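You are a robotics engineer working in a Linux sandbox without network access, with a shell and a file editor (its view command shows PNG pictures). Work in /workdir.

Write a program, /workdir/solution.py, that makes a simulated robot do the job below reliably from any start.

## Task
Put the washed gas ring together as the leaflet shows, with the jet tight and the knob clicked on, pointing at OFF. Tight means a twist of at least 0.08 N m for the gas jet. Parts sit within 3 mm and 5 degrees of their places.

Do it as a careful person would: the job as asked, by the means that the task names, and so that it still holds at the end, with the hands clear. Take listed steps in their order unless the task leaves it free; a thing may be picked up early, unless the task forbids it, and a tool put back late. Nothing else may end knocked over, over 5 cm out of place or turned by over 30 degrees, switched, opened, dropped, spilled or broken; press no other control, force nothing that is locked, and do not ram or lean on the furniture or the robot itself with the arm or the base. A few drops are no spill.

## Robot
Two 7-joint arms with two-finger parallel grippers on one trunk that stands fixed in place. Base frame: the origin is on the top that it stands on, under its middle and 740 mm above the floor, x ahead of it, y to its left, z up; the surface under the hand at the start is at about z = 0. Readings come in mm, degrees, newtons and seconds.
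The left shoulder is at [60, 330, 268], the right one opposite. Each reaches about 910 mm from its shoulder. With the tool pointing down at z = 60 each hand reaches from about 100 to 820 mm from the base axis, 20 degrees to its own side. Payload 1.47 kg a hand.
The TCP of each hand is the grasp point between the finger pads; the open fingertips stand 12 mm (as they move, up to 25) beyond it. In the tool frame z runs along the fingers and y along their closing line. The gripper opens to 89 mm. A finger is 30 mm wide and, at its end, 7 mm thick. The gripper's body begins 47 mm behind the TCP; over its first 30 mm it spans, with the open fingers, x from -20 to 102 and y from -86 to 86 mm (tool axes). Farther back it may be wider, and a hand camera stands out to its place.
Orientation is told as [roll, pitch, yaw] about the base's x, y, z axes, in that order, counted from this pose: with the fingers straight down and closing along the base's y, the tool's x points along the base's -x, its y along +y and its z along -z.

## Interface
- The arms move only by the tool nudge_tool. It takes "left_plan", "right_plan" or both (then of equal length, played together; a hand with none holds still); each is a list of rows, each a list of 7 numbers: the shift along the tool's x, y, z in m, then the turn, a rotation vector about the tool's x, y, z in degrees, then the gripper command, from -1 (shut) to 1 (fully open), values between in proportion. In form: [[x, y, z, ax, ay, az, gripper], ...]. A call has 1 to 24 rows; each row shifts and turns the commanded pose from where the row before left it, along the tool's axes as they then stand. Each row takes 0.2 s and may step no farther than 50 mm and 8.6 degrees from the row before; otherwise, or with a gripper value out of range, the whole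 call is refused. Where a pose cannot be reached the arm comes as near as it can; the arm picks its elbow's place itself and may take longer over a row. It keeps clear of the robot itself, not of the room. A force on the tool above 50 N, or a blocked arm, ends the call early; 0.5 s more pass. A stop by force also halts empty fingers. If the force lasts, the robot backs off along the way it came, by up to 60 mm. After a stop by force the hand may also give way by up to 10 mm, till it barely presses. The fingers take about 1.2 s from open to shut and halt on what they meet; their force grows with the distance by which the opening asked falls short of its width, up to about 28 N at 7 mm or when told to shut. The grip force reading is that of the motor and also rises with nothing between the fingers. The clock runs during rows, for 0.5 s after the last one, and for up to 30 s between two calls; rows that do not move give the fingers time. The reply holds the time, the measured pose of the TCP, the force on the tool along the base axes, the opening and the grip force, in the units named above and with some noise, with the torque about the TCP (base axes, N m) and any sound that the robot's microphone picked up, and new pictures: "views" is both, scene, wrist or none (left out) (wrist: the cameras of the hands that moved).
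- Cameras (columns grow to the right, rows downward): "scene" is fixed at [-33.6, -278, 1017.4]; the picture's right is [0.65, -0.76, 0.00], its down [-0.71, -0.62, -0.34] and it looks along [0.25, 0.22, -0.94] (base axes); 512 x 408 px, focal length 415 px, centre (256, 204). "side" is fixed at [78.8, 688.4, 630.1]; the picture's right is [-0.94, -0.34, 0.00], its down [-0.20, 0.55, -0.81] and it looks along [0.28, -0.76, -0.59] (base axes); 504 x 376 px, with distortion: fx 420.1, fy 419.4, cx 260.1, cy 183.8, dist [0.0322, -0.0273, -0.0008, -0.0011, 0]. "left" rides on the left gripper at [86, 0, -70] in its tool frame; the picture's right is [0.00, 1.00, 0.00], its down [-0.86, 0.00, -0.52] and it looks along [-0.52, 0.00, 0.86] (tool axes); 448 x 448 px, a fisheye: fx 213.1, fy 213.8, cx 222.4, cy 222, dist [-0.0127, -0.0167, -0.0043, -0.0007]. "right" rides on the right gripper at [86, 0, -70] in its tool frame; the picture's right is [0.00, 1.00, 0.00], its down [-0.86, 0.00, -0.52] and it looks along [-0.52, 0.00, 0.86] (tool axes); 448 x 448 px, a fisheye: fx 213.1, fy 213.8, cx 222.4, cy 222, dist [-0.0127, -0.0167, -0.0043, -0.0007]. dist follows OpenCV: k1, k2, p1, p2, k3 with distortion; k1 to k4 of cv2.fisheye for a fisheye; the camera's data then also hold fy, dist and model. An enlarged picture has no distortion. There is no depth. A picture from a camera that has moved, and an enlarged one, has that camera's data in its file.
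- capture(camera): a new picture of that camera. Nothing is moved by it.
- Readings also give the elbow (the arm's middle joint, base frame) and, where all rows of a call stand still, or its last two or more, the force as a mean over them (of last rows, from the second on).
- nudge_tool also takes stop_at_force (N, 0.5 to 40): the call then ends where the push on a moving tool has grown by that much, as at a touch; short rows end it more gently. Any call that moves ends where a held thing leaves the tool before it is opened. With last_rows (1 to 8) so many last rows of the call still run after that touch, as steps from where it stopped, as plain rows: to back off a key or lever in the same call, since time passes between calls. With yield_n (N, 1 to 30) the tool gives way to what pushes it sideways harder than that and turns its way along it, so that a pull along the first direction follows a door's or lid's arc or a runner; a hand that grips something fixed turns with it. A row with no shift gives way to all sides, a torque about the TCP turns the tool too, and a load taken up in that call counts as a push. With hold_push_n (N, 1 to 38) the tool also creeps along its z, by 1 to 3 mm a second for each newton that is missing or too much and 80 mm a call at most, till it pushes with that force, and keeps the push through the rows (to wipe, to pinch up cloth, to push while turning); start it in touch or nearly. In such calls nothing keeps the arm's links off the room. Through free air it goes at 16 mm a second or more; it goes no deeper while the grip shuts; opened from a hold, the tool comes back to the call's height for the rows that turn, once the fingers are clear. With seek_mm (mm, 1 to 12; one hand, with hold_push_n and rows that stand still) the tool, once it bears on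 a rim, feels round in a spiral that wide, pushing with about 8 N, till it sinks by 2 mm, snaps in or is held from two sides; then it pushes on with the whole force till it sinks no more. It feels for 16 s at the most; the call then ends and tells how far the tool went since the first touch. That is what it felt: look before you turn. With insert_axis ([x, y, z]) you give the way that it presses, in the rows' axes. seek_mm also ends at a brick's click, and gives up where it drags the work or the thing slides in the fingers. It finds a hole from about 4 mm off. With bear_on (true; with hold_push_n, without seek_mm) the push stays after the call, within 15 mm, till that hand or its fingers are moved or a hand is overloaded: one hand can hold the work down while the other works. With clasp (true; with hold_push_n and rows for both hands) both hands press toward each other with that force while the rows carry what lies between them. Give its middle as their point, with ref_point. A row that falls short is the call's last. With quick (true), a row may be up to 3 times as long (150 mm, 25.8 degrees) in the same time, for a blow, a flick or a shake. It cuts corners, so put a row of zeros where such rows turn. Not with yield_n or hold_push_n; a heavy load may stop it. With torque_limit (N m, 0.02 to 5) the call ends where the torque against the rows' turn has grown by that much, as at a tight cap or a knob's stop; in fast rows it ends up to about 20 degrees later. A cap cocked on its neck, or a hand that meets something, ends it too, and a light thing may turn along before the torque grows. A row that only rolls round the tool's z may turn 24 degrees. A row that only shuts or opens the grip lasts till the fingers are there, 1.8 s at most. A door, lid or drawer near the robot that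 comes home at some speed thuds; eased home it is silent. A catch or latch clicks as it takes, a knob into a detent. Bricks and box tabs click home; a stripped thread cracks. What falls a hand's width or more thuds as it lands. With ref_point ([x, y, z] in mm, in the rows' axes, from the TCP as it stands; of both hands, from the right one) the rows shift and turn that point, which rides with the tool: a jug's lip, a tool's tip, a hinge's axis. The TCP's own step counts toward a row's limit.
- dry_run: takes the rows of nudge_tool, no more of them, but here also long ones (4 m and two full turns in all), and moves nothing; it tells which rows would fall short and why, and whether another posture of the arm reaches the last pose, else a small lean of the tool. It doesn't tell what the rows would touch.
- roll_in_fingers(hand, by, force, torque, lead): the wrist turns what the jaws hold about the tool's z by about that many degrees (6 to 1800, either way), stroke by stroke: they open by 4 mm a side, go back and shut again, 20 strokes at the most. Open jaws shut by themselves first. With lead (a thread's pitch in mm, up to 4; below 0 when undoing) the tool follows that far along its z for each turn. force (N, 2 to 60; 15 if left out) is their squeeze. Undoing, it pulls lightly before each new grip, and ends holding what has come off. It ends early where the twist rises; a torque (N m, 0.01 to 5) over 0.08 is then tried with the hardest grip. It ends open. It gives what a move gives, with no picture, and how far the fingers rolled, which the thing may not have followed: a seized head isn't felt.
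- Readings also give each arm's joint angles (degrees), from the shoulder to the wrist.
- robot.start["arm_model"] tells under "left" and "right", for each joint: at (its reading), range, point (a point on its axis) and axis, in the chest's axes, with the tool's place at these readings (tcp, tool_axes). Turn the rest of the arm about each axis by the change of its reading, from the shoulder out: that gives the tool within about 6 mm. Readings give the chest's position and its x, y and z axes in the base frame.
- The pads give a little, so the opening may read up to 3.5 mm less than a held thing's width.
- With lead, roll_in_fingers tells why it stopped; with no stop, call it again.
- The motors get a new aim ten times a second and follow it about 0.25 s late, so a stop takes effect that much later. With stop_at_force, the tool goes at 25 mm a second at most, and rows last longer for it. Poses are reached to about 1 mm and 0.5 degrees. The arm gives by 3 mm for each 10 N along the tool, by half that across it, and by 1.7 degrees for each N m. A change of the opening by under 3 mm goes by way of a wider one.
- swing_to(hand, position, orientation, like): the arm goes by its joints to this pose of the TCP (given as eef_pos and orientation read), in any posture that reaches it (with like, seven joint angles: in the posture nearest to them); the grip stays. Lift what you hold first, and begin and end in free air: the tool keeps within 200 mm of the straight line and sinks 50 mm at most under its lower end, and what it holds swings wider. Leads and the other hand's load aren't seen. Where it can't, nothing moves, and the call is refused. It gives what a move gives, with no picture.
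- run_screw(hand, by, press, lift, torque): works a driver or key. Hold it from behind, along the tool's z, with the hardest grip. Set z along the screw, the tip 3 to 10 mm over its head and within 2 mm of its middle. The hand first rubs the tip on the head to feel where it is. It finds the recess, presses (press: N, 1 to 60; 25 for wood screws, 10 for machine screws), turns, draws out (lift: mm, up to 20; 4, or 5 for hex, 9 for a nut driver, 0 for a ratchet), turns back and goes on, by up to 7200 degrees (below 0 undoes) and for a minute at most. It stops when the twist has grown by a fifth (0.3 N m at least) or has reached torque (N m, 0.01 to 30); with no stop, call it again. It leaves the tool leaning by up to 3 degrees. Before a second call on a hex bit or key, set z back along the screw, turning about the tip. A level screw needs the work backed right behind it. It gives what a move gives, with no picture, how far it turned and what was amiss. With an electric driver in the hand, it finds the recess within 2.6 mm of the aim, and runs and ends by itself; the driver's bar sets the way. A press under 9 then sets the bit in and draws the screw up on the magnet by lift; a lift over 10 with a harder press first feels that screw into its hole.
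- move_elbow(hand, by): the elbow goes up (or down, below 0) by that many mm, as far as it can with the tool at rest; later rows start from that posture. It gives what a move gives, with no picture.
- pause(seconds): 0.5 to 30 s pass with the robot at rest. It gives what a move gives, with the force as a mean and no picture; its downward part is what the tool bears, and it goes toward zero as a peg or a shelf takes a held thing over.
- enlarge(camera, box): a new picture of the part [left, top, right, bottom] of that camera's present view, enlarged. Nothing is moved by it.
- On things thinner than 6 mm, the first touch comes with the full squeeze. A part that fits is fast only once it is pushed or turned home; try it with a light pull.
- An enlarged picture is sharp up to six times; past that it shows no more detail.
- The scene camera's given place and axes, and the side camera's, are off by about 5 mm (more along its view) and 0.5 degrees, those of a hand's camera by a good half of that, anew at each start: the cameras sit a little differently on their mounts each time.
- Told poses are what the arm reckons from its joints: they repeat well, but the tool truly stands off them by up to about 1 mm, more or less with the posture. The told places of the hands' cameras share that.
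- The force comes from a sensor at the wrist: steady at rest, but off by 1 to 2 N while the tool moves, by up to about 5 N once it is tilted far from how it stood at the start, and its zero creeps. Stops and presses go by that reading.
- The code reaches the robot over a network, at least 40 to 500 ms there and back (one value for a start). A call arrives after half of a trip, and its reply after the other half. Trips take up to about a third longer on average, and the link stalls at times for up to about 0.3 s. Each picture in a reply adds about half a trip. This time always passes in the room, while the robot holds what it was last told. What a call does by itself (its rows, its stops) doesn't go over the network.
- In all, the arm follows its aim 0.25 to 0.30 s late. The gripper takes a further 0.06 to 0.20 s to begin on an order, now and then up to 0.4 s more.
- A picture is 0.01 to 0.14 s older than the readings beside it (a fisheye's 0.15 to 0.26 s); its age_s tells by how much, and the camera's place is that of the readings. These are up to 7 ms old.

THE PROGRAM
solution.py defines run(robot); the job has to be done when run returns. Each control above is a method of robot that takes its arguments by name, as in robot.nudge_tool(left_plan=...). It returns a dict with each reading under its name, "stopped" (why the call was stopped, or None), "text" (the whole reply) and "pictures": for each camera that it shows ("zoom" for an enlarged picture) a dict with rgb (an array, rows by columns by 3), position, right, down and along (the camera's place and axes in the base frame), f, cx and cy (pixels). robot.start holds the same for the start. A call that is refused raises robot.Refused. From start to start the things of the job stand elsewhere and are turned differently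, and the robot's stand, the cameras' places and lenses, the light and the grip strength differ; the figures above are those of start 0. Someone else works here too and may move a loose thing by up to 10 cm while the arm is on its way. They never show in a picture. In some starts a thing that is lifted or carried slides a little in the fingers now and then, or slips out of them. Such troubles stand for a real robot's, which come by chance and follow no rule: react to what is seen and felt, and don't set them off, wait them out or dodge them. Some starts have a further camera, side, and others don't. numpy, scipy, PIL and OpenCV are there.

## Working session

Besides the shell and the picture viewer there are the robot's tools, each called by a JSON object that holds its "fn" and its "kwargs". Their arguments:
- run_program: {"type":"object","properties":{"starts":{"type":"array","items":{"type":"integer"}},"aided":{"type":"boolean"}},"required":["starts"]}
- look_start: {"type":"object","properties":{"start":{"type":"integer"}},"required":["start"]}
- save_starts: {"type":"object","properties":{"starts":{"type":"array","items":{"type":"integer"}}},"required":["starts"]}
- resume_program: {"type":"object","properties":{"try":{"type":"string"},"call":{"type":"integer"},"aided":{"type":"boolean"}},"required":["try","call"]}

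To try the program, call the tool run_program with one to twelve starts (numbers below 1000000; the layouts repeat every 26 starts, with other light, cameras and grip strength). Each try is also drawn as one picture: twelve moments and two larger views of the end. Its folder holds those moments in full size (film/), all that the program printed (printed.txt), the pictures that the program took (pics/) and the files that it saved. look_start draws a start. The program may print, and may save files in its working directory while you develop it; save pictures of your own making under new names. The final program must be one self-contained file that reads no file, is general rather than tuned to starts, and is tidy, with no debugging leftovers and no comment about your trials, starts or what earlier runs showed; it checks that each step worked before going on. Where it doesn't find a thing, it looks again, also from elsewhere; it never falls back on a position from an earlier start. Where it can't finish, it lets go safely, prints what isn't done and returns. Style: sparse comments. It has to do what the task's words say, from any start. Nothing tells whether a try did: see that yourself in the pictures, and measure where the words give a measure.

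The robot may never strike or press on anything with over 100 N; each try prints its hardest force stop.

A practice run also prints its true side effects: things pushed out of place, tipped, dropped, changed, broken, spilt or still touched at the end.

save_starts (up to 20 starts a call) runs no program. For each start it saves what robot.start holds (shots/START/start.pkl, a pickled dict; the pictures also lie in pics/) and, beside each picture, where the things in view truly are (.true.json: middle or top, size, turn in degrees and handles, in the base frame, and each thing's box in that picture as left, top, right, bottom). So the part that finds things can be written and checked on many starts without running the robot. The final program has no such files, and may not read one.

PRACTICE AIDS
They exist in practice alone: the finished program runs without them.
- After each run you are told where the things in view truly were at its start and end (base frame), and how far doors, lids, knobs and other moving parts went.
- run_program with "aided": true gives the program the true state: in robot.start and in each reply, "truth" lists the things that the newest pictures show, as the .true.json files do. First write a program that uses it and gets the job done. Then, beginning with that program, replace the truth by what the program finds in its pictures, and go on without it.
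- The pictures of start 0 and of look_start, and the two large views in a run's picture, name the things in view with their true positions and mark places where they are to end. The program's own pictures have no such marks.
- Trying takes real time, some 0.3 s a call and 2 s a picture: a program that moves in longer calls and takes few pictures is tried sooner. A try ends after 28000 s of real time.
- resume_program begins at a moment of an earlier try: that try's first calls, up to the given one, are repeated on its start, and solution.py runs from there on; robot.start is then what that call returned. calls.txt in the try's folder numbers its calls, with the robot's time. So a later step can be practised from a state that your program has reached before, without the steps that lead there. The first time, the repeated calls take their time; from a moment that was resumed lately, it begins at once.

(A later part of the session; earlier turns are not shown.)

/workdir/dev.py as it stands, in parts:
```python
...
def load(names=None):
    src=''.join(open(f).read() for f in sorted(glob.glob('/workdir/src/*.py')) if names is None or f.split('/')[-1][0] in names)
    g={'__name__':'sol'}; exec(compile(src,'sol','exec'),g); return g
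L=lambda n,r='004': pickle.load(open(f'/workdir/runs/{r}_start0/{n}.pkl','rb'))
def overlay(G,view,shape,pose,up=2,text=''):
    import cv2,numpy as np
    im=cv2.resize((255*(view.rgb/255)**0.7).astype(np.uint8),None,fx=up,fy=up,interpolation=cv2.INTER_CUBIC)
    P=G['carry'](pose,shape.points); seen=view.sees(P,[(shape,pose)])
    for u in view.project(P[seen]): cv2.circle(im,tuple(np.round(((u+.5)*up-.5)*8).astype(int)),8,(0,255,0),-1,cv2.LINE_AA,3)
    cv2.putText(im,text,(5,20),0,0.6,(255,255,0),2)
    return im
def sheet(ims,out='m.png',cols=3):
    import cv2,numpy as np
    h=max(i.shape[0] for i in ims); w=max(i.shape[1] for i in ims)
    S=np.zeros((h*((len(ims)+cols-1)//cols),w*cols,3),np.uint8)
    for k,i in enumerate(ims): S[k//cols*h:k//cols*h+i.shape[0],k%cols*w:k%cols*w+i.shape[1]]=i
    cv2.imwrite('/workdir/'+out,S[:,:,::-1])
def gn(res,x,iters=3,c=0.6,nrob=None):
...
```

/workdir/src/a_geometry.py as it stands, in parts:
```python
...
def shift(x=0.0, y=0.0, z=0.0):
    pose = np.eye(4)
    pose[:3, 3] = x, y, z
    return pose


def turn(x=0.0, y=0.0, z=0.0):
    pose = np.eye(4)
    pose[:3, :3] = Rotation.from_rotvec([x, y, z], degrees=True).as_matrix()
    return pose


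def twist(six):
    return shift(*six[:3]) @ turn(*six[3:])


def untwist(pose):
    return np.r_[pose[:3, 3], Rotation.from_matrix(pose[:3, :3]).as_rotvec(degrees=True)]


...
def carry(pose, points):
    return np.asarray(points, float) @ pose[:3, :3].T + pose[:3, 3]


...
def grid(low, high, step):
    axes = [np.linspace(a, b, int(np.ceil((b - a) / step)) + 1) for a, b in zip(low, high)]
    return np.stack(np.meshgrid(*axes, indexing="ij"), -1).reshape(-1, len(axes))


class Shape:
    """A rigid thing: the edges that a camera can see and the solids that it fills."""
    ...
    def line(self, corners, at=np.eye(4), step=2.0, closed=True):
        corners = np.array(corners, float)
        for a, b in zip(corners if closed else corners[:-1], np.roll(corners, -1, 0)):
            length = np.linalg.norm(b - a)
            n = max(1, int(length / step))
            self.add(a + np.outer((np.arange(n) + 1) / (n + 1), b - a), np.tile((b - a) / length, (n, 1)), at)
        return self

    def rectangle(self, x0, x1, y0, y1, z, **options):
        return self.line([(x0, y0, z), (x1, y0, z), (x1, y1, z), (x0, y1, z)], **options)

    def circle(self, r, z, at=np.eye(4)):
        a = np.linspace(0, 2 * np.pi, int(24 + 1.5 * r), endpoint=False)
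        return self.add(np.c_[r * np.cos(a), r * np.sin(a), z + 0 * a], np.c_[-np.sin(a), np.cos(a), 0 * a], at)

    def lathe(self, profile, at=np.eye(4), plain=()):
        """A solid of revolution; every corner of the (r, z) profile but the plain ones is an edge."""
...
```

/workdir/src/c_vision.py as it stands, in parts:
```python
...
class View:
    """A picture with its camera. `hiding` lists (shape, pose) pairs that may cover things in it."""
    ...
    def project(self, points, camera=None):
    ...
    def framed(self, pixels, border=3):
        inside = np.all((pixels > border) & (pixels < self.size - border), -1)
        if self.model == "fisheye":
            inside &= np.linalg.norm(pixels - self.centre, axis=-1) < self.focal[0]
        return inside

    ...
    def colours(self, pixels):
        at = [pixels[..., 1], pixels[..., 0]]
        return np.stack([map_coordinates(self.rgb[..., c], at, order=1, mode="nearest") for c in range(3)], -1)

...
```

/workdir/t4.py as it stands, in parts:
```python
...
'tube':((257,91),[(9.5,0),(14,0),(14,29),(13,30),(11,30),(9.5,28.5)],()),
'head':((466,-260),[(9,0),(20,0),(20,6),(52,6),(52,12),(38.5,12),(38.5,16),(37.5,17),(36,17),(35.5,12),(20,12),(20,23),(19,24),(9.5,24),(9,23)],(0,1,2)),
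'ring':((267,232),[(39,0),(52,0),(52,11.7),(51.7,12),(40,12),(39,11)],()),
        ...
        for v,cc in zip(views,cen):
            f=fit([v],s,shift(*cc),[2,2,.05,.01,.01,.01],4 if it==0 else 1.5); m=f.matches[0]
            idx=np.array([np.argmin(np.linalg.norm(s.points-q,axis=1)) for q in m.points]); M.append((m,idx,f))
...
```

View /workdir/m.png

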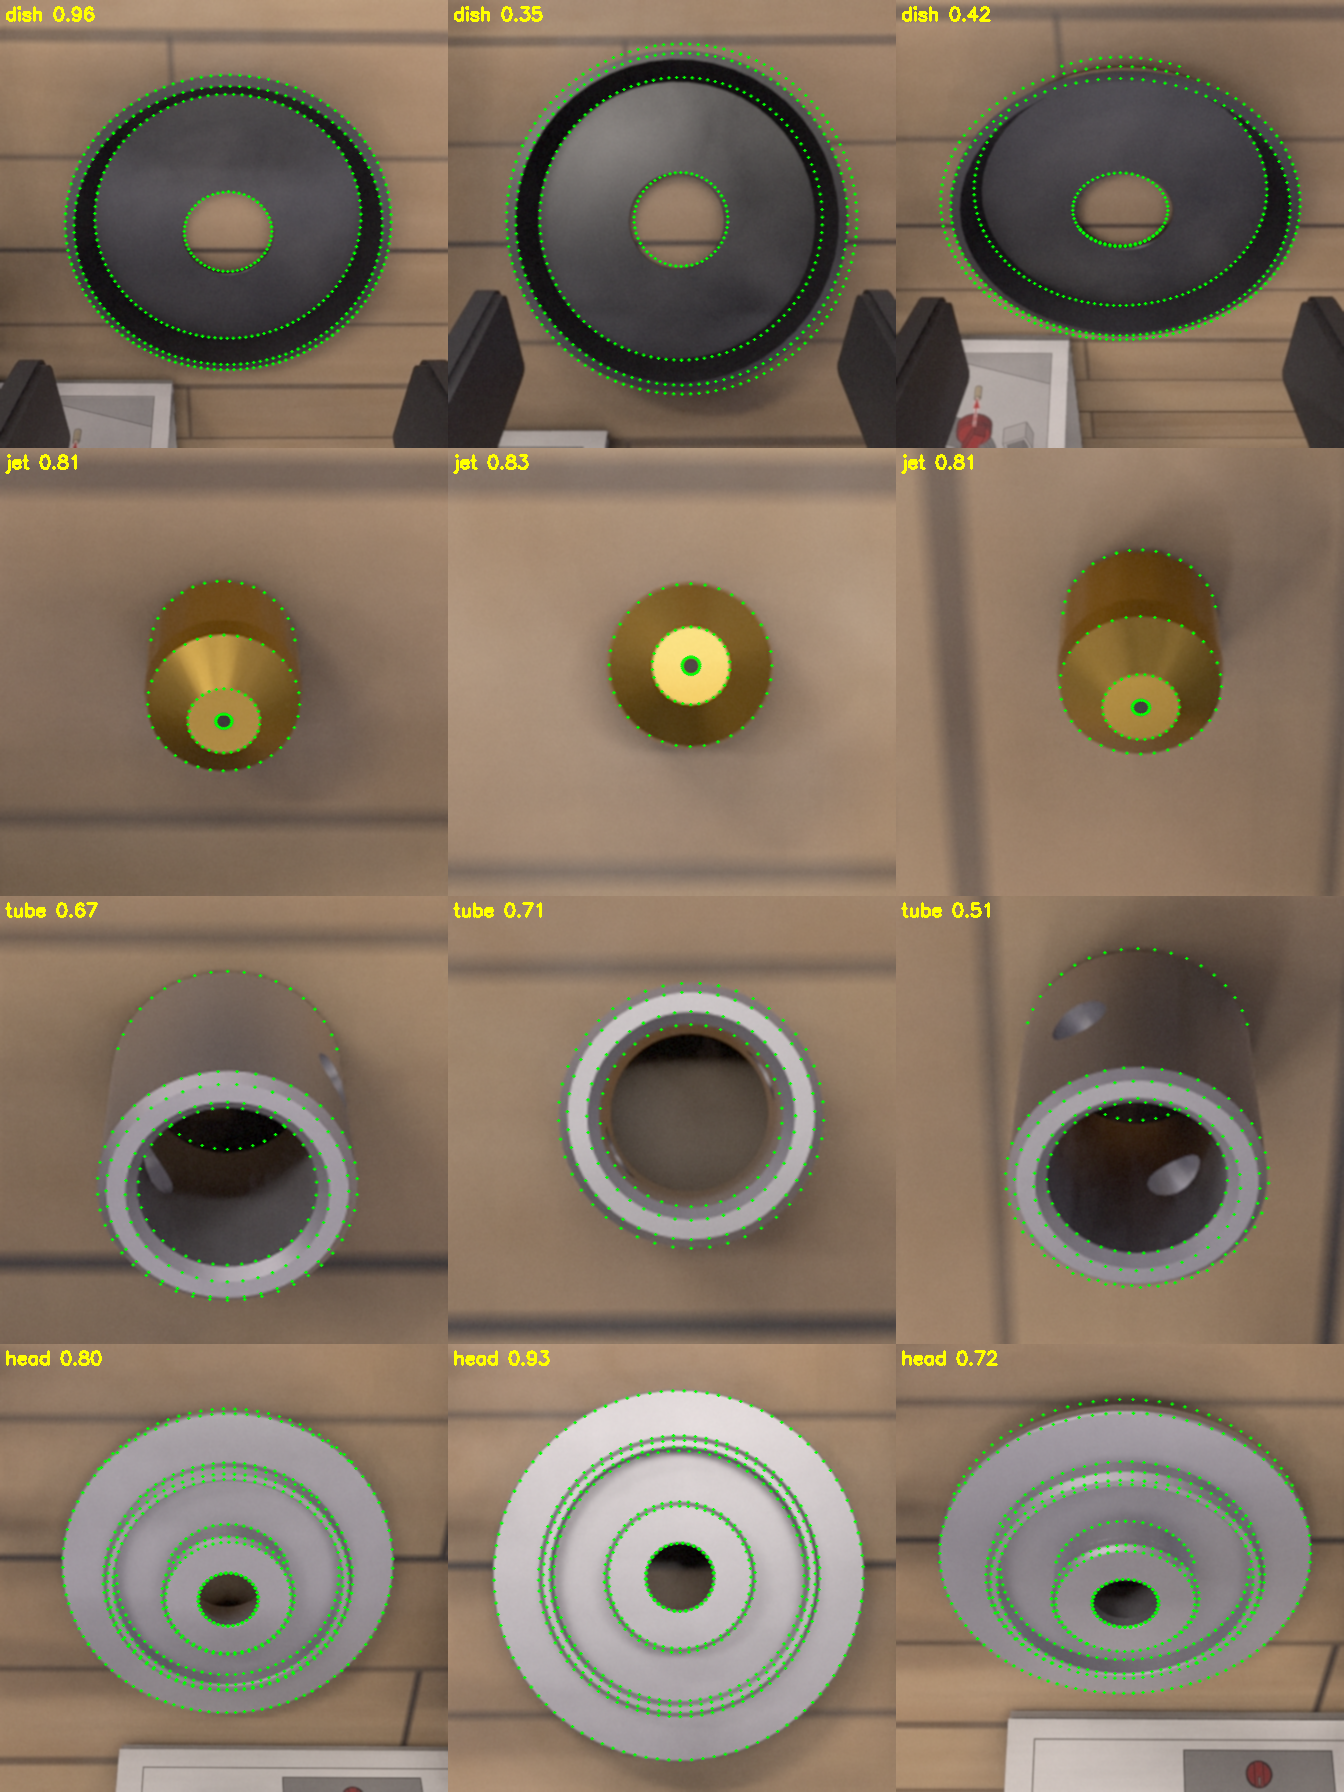

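```bash
cd /workdir; sed -i 's/f=fit(\[v\],s,shift(\*cc),\[2,2,.05,.01,.01,.01\],4 if it==0 else 1.5)/f=fit([v],s,shift(*cc),[2,2,.05,.01,.01,.01] if right or v in views[:2] else [3,3,4,.3,.3,.01],7 if it==0 else 1.5)/; s/(20,6),(52,6),(52,12),(38.5,12),(38.5,16),(37.5,17),(36,17),(35.5,12),(20,12)/(20,10),(52,10),(52,13),(38.5,13),(38.5,17.6),(37,19),(35.3,19),(35.3,13),(20,13)/' t4.py; python3 t4.py dish head; python3 t4.py ring cover crown cap knob; python3 -c "
import cv2
a=cv2.imread('m.png'); cv2.imwrite('m.png',cv2.resize(a,None,fx=.85,fy=.85,interpolation=cv2.INTER_AREA))"
```

```text
dish [452.9 149.5  -0. ] 0.14 [(21.3, 0.2, 0.8), (65.0, 0.0, 0.0), (69.5, 19.1, 0.8), (65.8, 19.0, 0.9), (61.0, 4.0, 0.8), (20.5, 2.2, 0.6)]
head [ 4.658e+02 -2.605e+02  1.000e-01] 0.15 [(9.0, 0.0, 0.0), (20.0, 0.0, 0.0), (20.0, 10.0, 0.0), (51.6, 8.1, 0.3), (51.8, 12.8, 0.9), (38.5, 12.9, 0.9), (38.5, 17.6, 0.8), (37.0, 18.9, 0.8), (35.4, 18.4, 0.8), (35.1, 12.8, 0.8), (20.0, 12.9, 0.8), (20.1, 22.9, 0.8), (18.9, 24.0, 0.9), (9.0, 23.8, 0.9), (9.0, 23.7, 0.9)]
ring [267.1 231.1   0. ] 0.1 [(39.2, 1.0, 0.8), (52.2, 0.3, 0.8), (51.7, 12.1, 0.9), (51.7, 12.0, 0.9), (40.1, 12.1, 0.9), (39.1, 11.1, 0.7)]
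cover [ 3.158e+02 -2.649e+02 -1.000e-01] 0.15 [(35.1, 0.2, 0.8), (38.5, 0.0, 0.0), (38.5, 6.0, 0.0), (54.1, 5.5, 0.6), (54.2, 10.5, 1.0), (52.5, 12.2, 0.3), (36.6, 13.0, 0.9), (35.1, 11.4, 0.9)]
crown [ 2.280e+02 -3.666e+02  2.000e-01] 0.14 [(12.0, 0.0, 0.0), (25.1, 0.5, 0.7), (25.1, 15.6, 0.7), (24.5, 16.1, 0.8), (13.0, 16.1, 0.8), (12.0, 15.0, 0.7)]
cap [ 1.229e+02 -2.120e+02  2.000e-01] 0.23 [(0.0, 0.0, 0.0), (11.0, 0.0, 0.0), (11.0, 6.0, 0.0), (26.9, 7.5, 0.6), (26.5, 13.6, 0.5), (25.1, 15.0, 0.2), (0.0, 15.0, 0.0)]
knob [102.4   7.4  -0. ] 0.12 [(0.0, 0.0, 0.0), (18.0, 0.3, 0.9), (18.0, 10.4, 0.8), (16.6, 12.0, 0.7), (0.0, 12.0, 0.0)]
```

View /workdir/m.png

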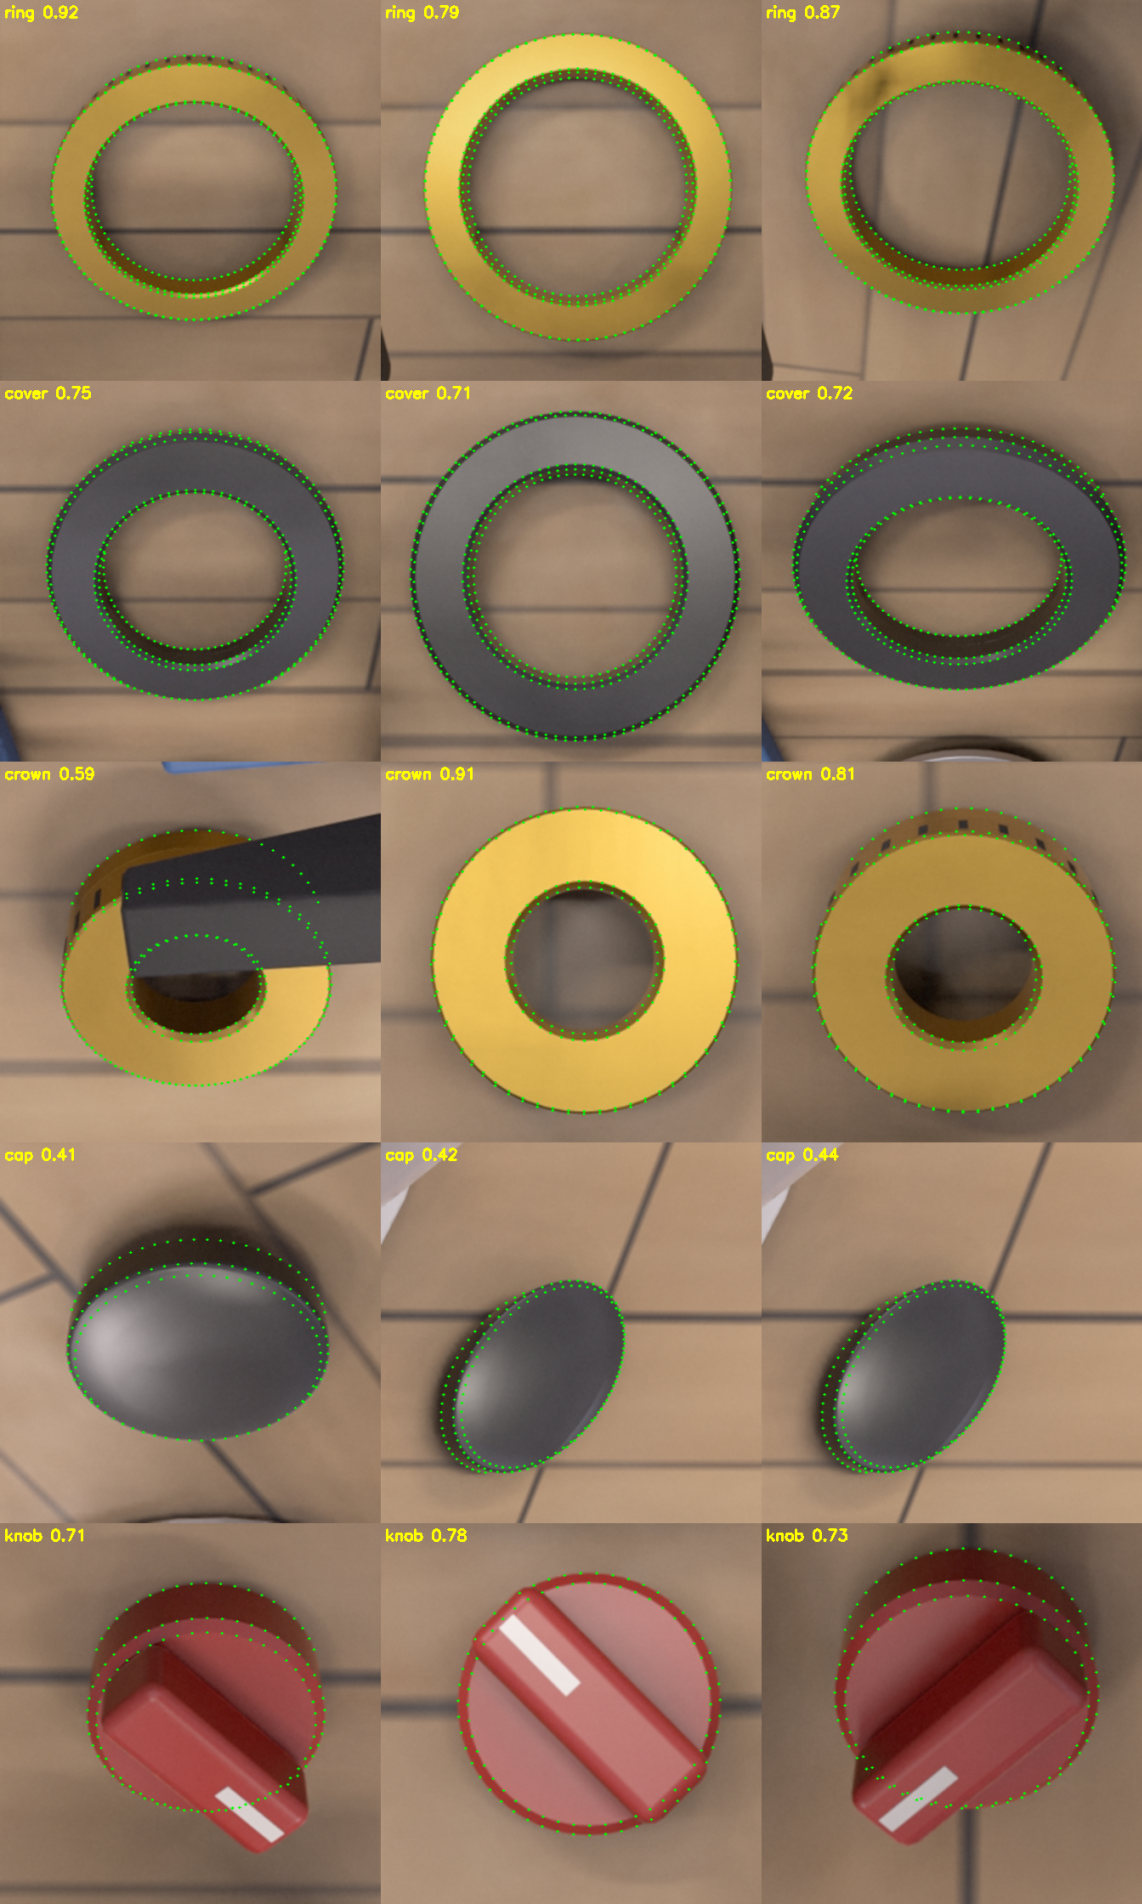

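```bash
cd /workdir
cat > t5.py <<'EOF'
import dev,pickle,sys; from dev import L
G=dev.load('ac'); globals().update({k:v for k,v in G.items() if k!='__name__'})
mount=twist(pickle.load(open('mount0.pkl','rb')))
def ln(s,a,b,n,at=np.eye(4)):
    a,b=np.array(a,float),np.array(b,float); s.add(a+np.outer((np.arange(n)+1)/(n+1),b-a),np.tile((b-a)/np.linalg.norm(b-a),(n,1)),at)
def poly(s,c,n,at=np.eye(4)):
    for i in range(len(c)): ln(s,c[i],c[(i+1)%len(c)],n,at)
def rect(s,x0,x1,y0,y1,z,n,at=np.eye(4)): poly(s,[(x0,y0,z),(x1,y0,z),(x1,y1,z),(x0,y1,z)],n,at)
def knob(d):
    s=Shape('k').lathe([(0,0),(18,0),(18,10.5),(16.5,12),(0,12)])
    rect(s,d.m0,d.m1,-d.mw,d.mw,d.mz,6); rect(s,-d.l,d.l,-d.w,d.w,d.z,10); s.box((-d.l,-d.w,10),(d.l,d.w,d.z)); 
    for y in(-d.w2,d.w2): ln(s,(-15,y,12),(15,y,12),8)
    return s
def sup(d):
    s=Shape('s'); c=[(-d.a,18),(-d.a,70),(d.tip,70),(d.tip,d.tz),(d.a,d.rz),(d.a,18)]
    for y in(-d.w,d.w):
        for i in range(5): ln(s,(c[i][0],y,c[i][1]),(c[i+1][0],y,c[i+1][1]),12)
    for x,z in c[1:4]: ln(s,(x,-d.w,z),(x,d.w,z),5)
    s.box((-d.a,-d.w,0),(d.a,d.w,70)).box((0,-d.w,d.tz),(d.tip,d.w,70)).box((0,-d.w,(d.tz+d.rz)/2),(30,d.w,70))
    return s
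def hold(d):
    s=Shape('h'); rect(s,-d.l,d.l,-d.w,d.w,d.z,25); s.box((-d.l,-d.w,0),(d.l,d.w,d.z))
    for i in range(4):
        at=shift((i-1.5)*d.p,d.y); rect(s,-d.sw,d.sw,-d.sl,d.sl,d.sz,6,at); s.box((-d.sw,-d.sl,0),(d.sw,d.sl,d.sz),at); s.box((-5,-8,0),(5,8,82),at); s.box((-5,0,70),(5,54,82),at)
    return s
J={'knob':(knob,dict(m0=4,m1=16,mw=1.4,mz=25,l=17,w=5.5,z=24,w2=5.8),[L('knob0','009'),L('knob1','009'),L('knob0'),L('knob1')],2,shift(102.4,7.4,0)@turn(z=134+90)),
'sup':(sup,dict(a=8,tip=54,tz=62,rz=52,w=5),[L('sup0','009'),L('sup1','009'),L('sup2','009'),L('sup0'),L('sup1'),L('sup21')],9,shift(296+2,-389-23,11.5)@turn(z=95)),
'hold':(hold,dict(l=90,w=34,z=11,p=46,y=-20,sw=9,sl=12,sz=32),[L('sup0','009'),L('sup1','009'),L('sup2','009'),L('sup0'),L('sup1'),L('sup20'),L('sup21')],9,shift(365,-387,0)@turn(z=5))}
ims=[]
for n,(mk,d0,pics,nr,T) in J.items():
    views=[View(p,mount if k<nr else np.eye(4)) for k,p in enumerate(pics)]; keys=list(d0); d=np.array(list(d0.values()),float); d00=d.copy()
    B=lambda d: mk(type('D',(),dict(zip(keys,d)))); per=np.zeros((len(views),6)); c=np.zeros(6)
    for it in range(5):
        s=B(d); M=[]
        for k,v in enumerate(views):
            f=fit([v],s,T@twist(c+per[k]),[2,2,.3,.1,.1,1] if k<nr else [3,3,3,.3,.3,1],4 if it==0 else 1.5); m=f.matches[0]
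            M.append((m,np.array([np.argmin(np.linalg.norm(s.points-q,axis=1)) for q in m.points]),f))
        def res(x):
            pe=x[6:6+per.size].reshape(-1,6); Q=B(x[6+per.size:]).points
            r=[((m.view.project(carry(T@twist(x[:6]+e),Q[idx]))*m.normals).sum(1)-m.targets)*np.sqrt(m.weights) for (m,idx,f),e in zip(M,pe)]
            return np.concatenate(r+[x[:6]/[5,5,.5 if n=='sup' else .05,1 if n=='sup' else .05,1 if n=='sup' else .05,5]]+[e/(np.array([.2,.2,.2,.03,.03,.03])*(1 if k<nr else 10)) for k,e in enumerate(pe)]+[(x[6+per.size:]-d00)/5])
        x,c_=dev.gn(res,np.r_[c,per.ravel(),d],1,nrob=sum(len(m[1]) for m in M)); c=x[:6]; per=x[6:6+per.size].reshape(-1,6); d=x[6+per.size:]
    print(n,np.round(untwist(T@twist(c)),1),np.round(c,1),round(c_,2),{k:round(float(v),1) for k,v in zip(keys,d)})
    for k in (0,2,len(views)-2 if n!='knob' else 3): ims.append(dev.overlay(G,views[k],s,M[k][2].pose,1,f'{n} {M[k][2].score:.2f}'))
dev.sheet(ims,cols=3)
EOF
python3 t5.py
```

```text
knob [ 1.024e+02  7.400e+00  0.000e+00 -1.000e-01 -0.000e+00 -1.357e+02] [-0.   0.   0.   0.  -0.   0.3] 0.22 {'m0': 3.8, 'm1': 15.7, 'mw': 1.3, 'mz': 25.4, 'l': 16.8, 'w': 5.6, 'z': 23.6, 'w2': 5.8}
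sup [ 297.1 -412.7   12.7   -1.     0.8   95.2] [-0.6  1.   1.2 -0.   1.2  0.2] 0.2 {'a': 8.0, 'tip': 53.7, 'tz': 62.8, 'rz': 50.9, 'w': 4.9}
hold [ 363.9 -386.7    0.    -0.     0.     5.1] [-1.1  0.4  0.  -0.   0.   0.1] 0.18 {'l': 89.7, 'w': 33.7, 'z': 12.1, 'p': 45.9, 'y': -19.9, 'sw': 9.5, 'sl': 12.3, 'sz': 32.8}
```

View /workdir/m.png

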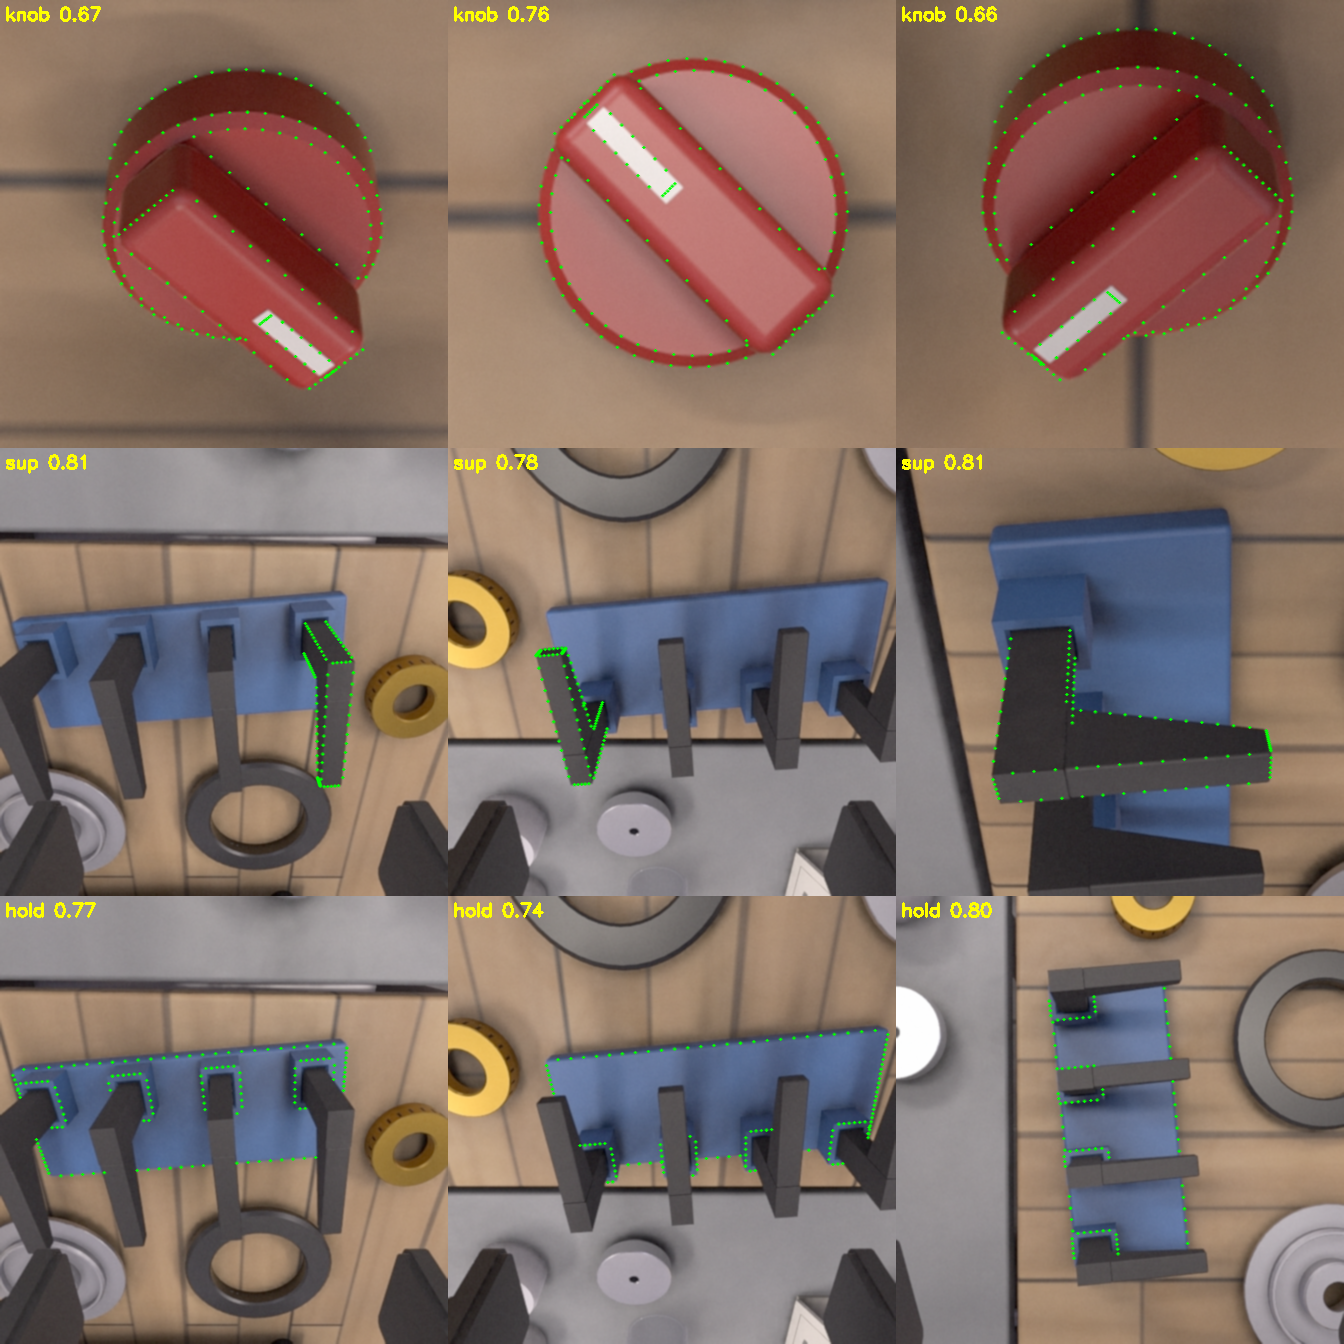

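```bash
cd /workdir
cat > src/b_shapes.py <<'EOF'


# ---------------------------------------------------------------- the things

class Part(Shape):
    """A shape with what it takes to spot it: a colour, and a face at height `top` with an outline."""

    def __init__(self, name, colour, top, turns=(0,)):
        super().__init__(name)
        self.colour, self.top, self.turns = colour, top, turns
        self.outline = Shape(name)
        self.face = np.zeros((0, 3))

    def round_face(self, inner, outer, *rims):
        points = grid([-outer] * 2, [outer] * 2, outer / 14)
        r = np.linalg.norm(points, axis=1)
        points = points[(r >= inner) & (r <= outer)]
        self.face = np.c_[points, np.full(len(points), self.top)]
        for r in rims:
            self.outline.circle(r, self.top)
        return self

    def square_face(self, x0, x1, y0, y1):
        self.face = grid([x0 + 2, y0 + 2, self.top], [x1 - 2, y1 - 2, self.top], (y1 - y0) / 12 + 2)
        self.outline.rectangle(x0, x1, y0, y1, self.top)
        return self


SOCKETS = [turn(z=a) @ shift(92, 0, 58) @ turn(z=180) for a in (45, -45, 135, -135)]
SPINDLE = shift(-112, 0, 58)
SLOTS = [shift(x, -20, 12) @ turn(z=90) for x in (-69, -23, 23, 69)]


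def make_body():
    """Its origin lies on the table under the stud; x runs from the spindle to OFF."""
    body = Part("gas ring body", "steel", 58, range(-180, 180, 3)).square_face(-142, 98, -102, 102)
    body.rectangle(-142, 98, -102, 102, 57.7, step=8).box((-141, -101, 0), (97, 101, 57))
    for at in SOCKETS:
        body.rectangle(-12.5, 12.5, -9.5, 9.5, 18, at=at, step=3).rectangle(-9.5, 9.5, -6.5, 6.5, 18, at=at)
        body.outline.rectangle(-9.5, 9.5, -6.5, 6.5, 18, at=at, step=1)
        body.box((-12.5, -9.5, 0), (12.5, 9.5, 18), at)
        for x, y in grid([-12.5, -9.5], [12.5, 9.5], 30):
            body.line([(x, y, 0), (x, y, 18)], at, 3, closed=False)
    body.lathe([(0, 58), (20, 58), (20, 62.5), (18.5, 64), (3, 64), (3, 72.7), (2, 74), (0, 74)], plain=(1, 4))
    body.lathe([(0, 0), (3.5, 0), (3.5, 13), (2.5, 14), (0, 14)], SPINDLE, plain=(1,))
    body.outline.circle(19.5, 63).circle(3, 72, shift(-112))
    strokes = [(-118.6, -107.3, y) for y in (24.5, 26.8, 29.2, 31.5, 36.5, 38.85)]
    strokes += [(-86.3, -77.5, y) for y in (2.1, 0.35, -5.7, -7.5)] + [(-117.1, -109, y) for y in (-24.05, -25.75)]
    for x0, x1, y in strokes:
        body.line([(x0, y, 58.2), (x1, y, 58.2)], closed=False)
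    for x, y in ((-77.5, 2.1), (-77.5, -5.7), (-117.1, -24.05)):
        body.line([(x, y, 58.2), (x, y - 6.4, 58.2)], closed=False)
    return body


def make_holder():
    holder = Part("draining holder", "blue", 12, range(-180, 180, 4)).square_face(-90, 90, -34, 34)
    holder.rectangle(-89.7, 89.7, -33.7, 33.7, 11.7, step=4).box((-89, -33, 0), (89, 33, 11.5))
    for at in SLOTS:
        holder.rectangle(-12.5, 12.5, -9.5, 9.5, 20, at=at).box((-12.5, -9.5, 0), (12.5, 9.5, 20), at)
    return holder


def make_support():
    """Its origin is the foot of its post; its arm points along x."""
    support = Part("pot support", "black", 70, range(-180, 180, 5)).square_face(-8, 54, -5, 5)
    side = [(-8, 0), (-8, 70), (54, 70), (54, 63), (8, 51), (8, 0)]
    for y in (-5, 5):
        support.line([(x, y, z) for x, z in side])
    for x, z in side[:4] + side[5:]:
        support.line([(x, -5, z), (x, 5, z)], step=0.8, closed=False)
    return support.box((-8, -5, 0), (8, 5, 70)).box((0, -5, 63), (54, 5, 70)).box((0, -5, 57), (30, 5, 70))


def make_knob():
    """Its white mark points along x."""
    knob = Part("gas knob", "red", 12).round_face(0, 15, 18).lathe([(0, 0), (18, 0), (18, 10.5), (16.5, 12), (0, 12)])
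    knob.rectangle(3, 15, -1.3, 1.3, 25.2, step=0.5).rectangle(-16.8, 16.8, -5.6, 5.6, 23.8)
    for y in (-5.8, 5.8):
        knob.line([(-15, y, 12), (15, y, 12)], closed=False)
    return knob.box((-16.8, -5.6, 10), (16.8, 5.6, 24))


BODY, HOLDER, SUPPORT, KNOB = make_body(), make_holder(), make_support(), make_knob()
DISH = Part("spill dish", "black", 19).round_face(30, 66, 69.4).lathe(
    [(20.5, 0), (64.5, 0), (69.4, 19), (65.8, 19), (61, 4), (20.5, 2.2)], plain=(0, 1))
JET = Part("gas jet", "brass", 15).round_face(0, 7, 8.7).lathe(
    [(0, 0), (8.8, 0), (8.6, 15), (4, 19), (0.9, 19), (0, 19)])
TUBE = Part("mixing tube", "steel", 30).round_face(10.8, 13.2, 14, 9.8).lathe(
    [(9.7, 0), (14, 0), (14, 29), (13, 30), (11, 30), (9.8, 28.8)], plain=(0,))
HEAD = Part("burner head", "steel", 13).round_face(24, 49, 51.8).lathe(
    [(9, 0), (20, 0), (20, 8), (51.8, 8), (51.8, 12.8), (38.5, 12.8), (38.5, 17.6), (37, 19), (35.3, 18.6),
     (35.1, 12.8), (20, 12.8), (20, 23), (19, 24), (9, 23.8)], plain=(0, 1, 2))
RING = Part("flame ring", "brass", 12).round_face(42, 50, 51.8, 39.5).lathe(
    [(39.1, 0.8), (52, 0.2), (51.8, 12), (40, 12), (39.1, 11)])
COVER = Part("ring cover", "black", 12).round_face(38, 52, 54, 35.5).lathe(
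    [(35, 0), (38.5, 0), (38.5, 5.3), (54.1, 5.3), (54.1, 10.5), (52.5, 12.3), (36.6, 13), (35.1, 11.4)], plain=(1, 2))
CROWN = Part("inner crown", "brass", 16).round_face(14.5, 23, 25, 12.5).lathe(
    [(12, 0), (25, 0.3), (25, 15.6), (24.5, 16), (13, 16), (12, 15)], plain=(0,))
CAP = Part("flame cap", "black", 13).round_face(0, 24, 26.8).lathe(
    [(0, 0), (11.5, 0), (11.5, 7.3), (26.9, 7.3), (26.6, 13.5), (0, 15)], plain=(1, 2))
EOF
cat > t6.py <<'EOF'
import dev,pickle,json,layouts
G=dev.load('abc'); globals().update({k:v for k,v in G.items() if k!='__name__'})
np.set_printoptions(precision=2,suppress=True,linewidth=150)
S={p.name:p for p in (DISH,JET,TUBE,HEAD,RING,COVER,CROWN,CAP,KNOB)}; S['blue draining holder']=HOLDER; S['gas ring body']=BODY; S['wood']=None
R={k:[] for k in S}
for s in range(26):
    st=pickle.load(open(f'shots/{s}/start.pkl','rb'))
    for c in ('scene','left','right'):
        v=View(st['pictures'][c]); T=json.load(open(f'shots/{s}/pics/000_{c}.true.json'))['things']; W=[]
        for t in T:
            if t['name'] in S:
                p=S[t['name']]; pose=shift(*t['centre'][:2],0)@turn(z=t['yaw']+90); u=v.project(carry(pose,p.face))
                if not v.framed(u,20).all() or p in (JET,TUBE) and c=='scene': continue
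                R[t['name']].append(np.median(v.colours(u),0))
                if p is RING: R['wood'].append(np.median(v.colours(v.project(carry(pose,p.face*[.5,.5,0]))),0))
for k,r in R.items():
    r=np.array(r)+4; f=np.c_[np.log(r[:,0]/r[:,1]),np.log(r[:,2]/r[:,1]),r[:,1]]
    print(k.ljust(22),len(r),*[np.percentile(f[:,i],[3,15,50,85,97]) for i in range(3)])
EOF
python3 t6.py
```

```text
spill dish             72 [-0.02  0.01  0.06  0.09  0.15] [-0.03  0.02  0.05  0.09  0.13] [24.66 32.27 38.78 48.88 55.56]
gas jet                33 [0.23 0.25 0.3  0.33 0.4 ] [-0.92 -0.8  -0.62 -0.51 -0.37] [ 58.63  74.04  83.99 102.3  117.14]
mixing tube            25 [0.04 0.1  0.14 0.17 0.25] [-0.19 -0.14 -0.06 -0.03  0.01] [ 76.1   87.03  98.65 126.34 132.03]
burner head            74 [-0.03  0.01  0.05  0.09  0.13] [-0.03  0.02  0.07  0.09  0.14] [ 74.85  80.16  93.99 119.56 141.05]
flame ring             61 [0.2  0.25 0.28 0.33 0.39] [-0.96 -0.88 -0.78 -0.57 -0.38] [ 59.72  68.06  91.43 127.61 160.26]
ring cover             63 [-0.    0.04  0.07  0.13  0.23] [-0.15 -0.04  0.    0.04  0.09] [33.61 39.56 52.88 69.61 79.97]
inner crown            47 [0.15 0.22 0.28 0.32 0.37] [-0.94 -0.87 -0.79 -0.62 -0.34] [ 57.75  75.62 102.23 152.89 184.47]
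flame cap              49 [-0.02  0.02  0.06  0.1   0.15] [-0.07 -0.04  0.01  0.05  0.1 ] [35.05 40.83 54.88 66.48 81.04]
gas knob               51 [0.38 0.52 0.74 1.02 1.17] [-0.19 -0.12 -0.06 -0.    0.05] [26.79 38.99 55.51 68.5  82.11]
blue draining holder   26 [-0.33 -0.27 -0.2  -0.12 -0.05] [0.24 0.31 0.36 0.42 0.43] [37.4  41.67 56.97 68.5  74.63]
gas ring body          49 [-0.03  0.02  0.06  0.09  0.12] [0.01 0.04 0.06 0.09 0.13] [ 92.59 107.2  125.14 144.45 159.12]
wood                   61 [0.16 0.19 0.23 0.27 0.33] [-0.35 -0.31 -0.24 -0.19 -0.13] [ 57.39  68.67  86.07  98.97 110.01]
```

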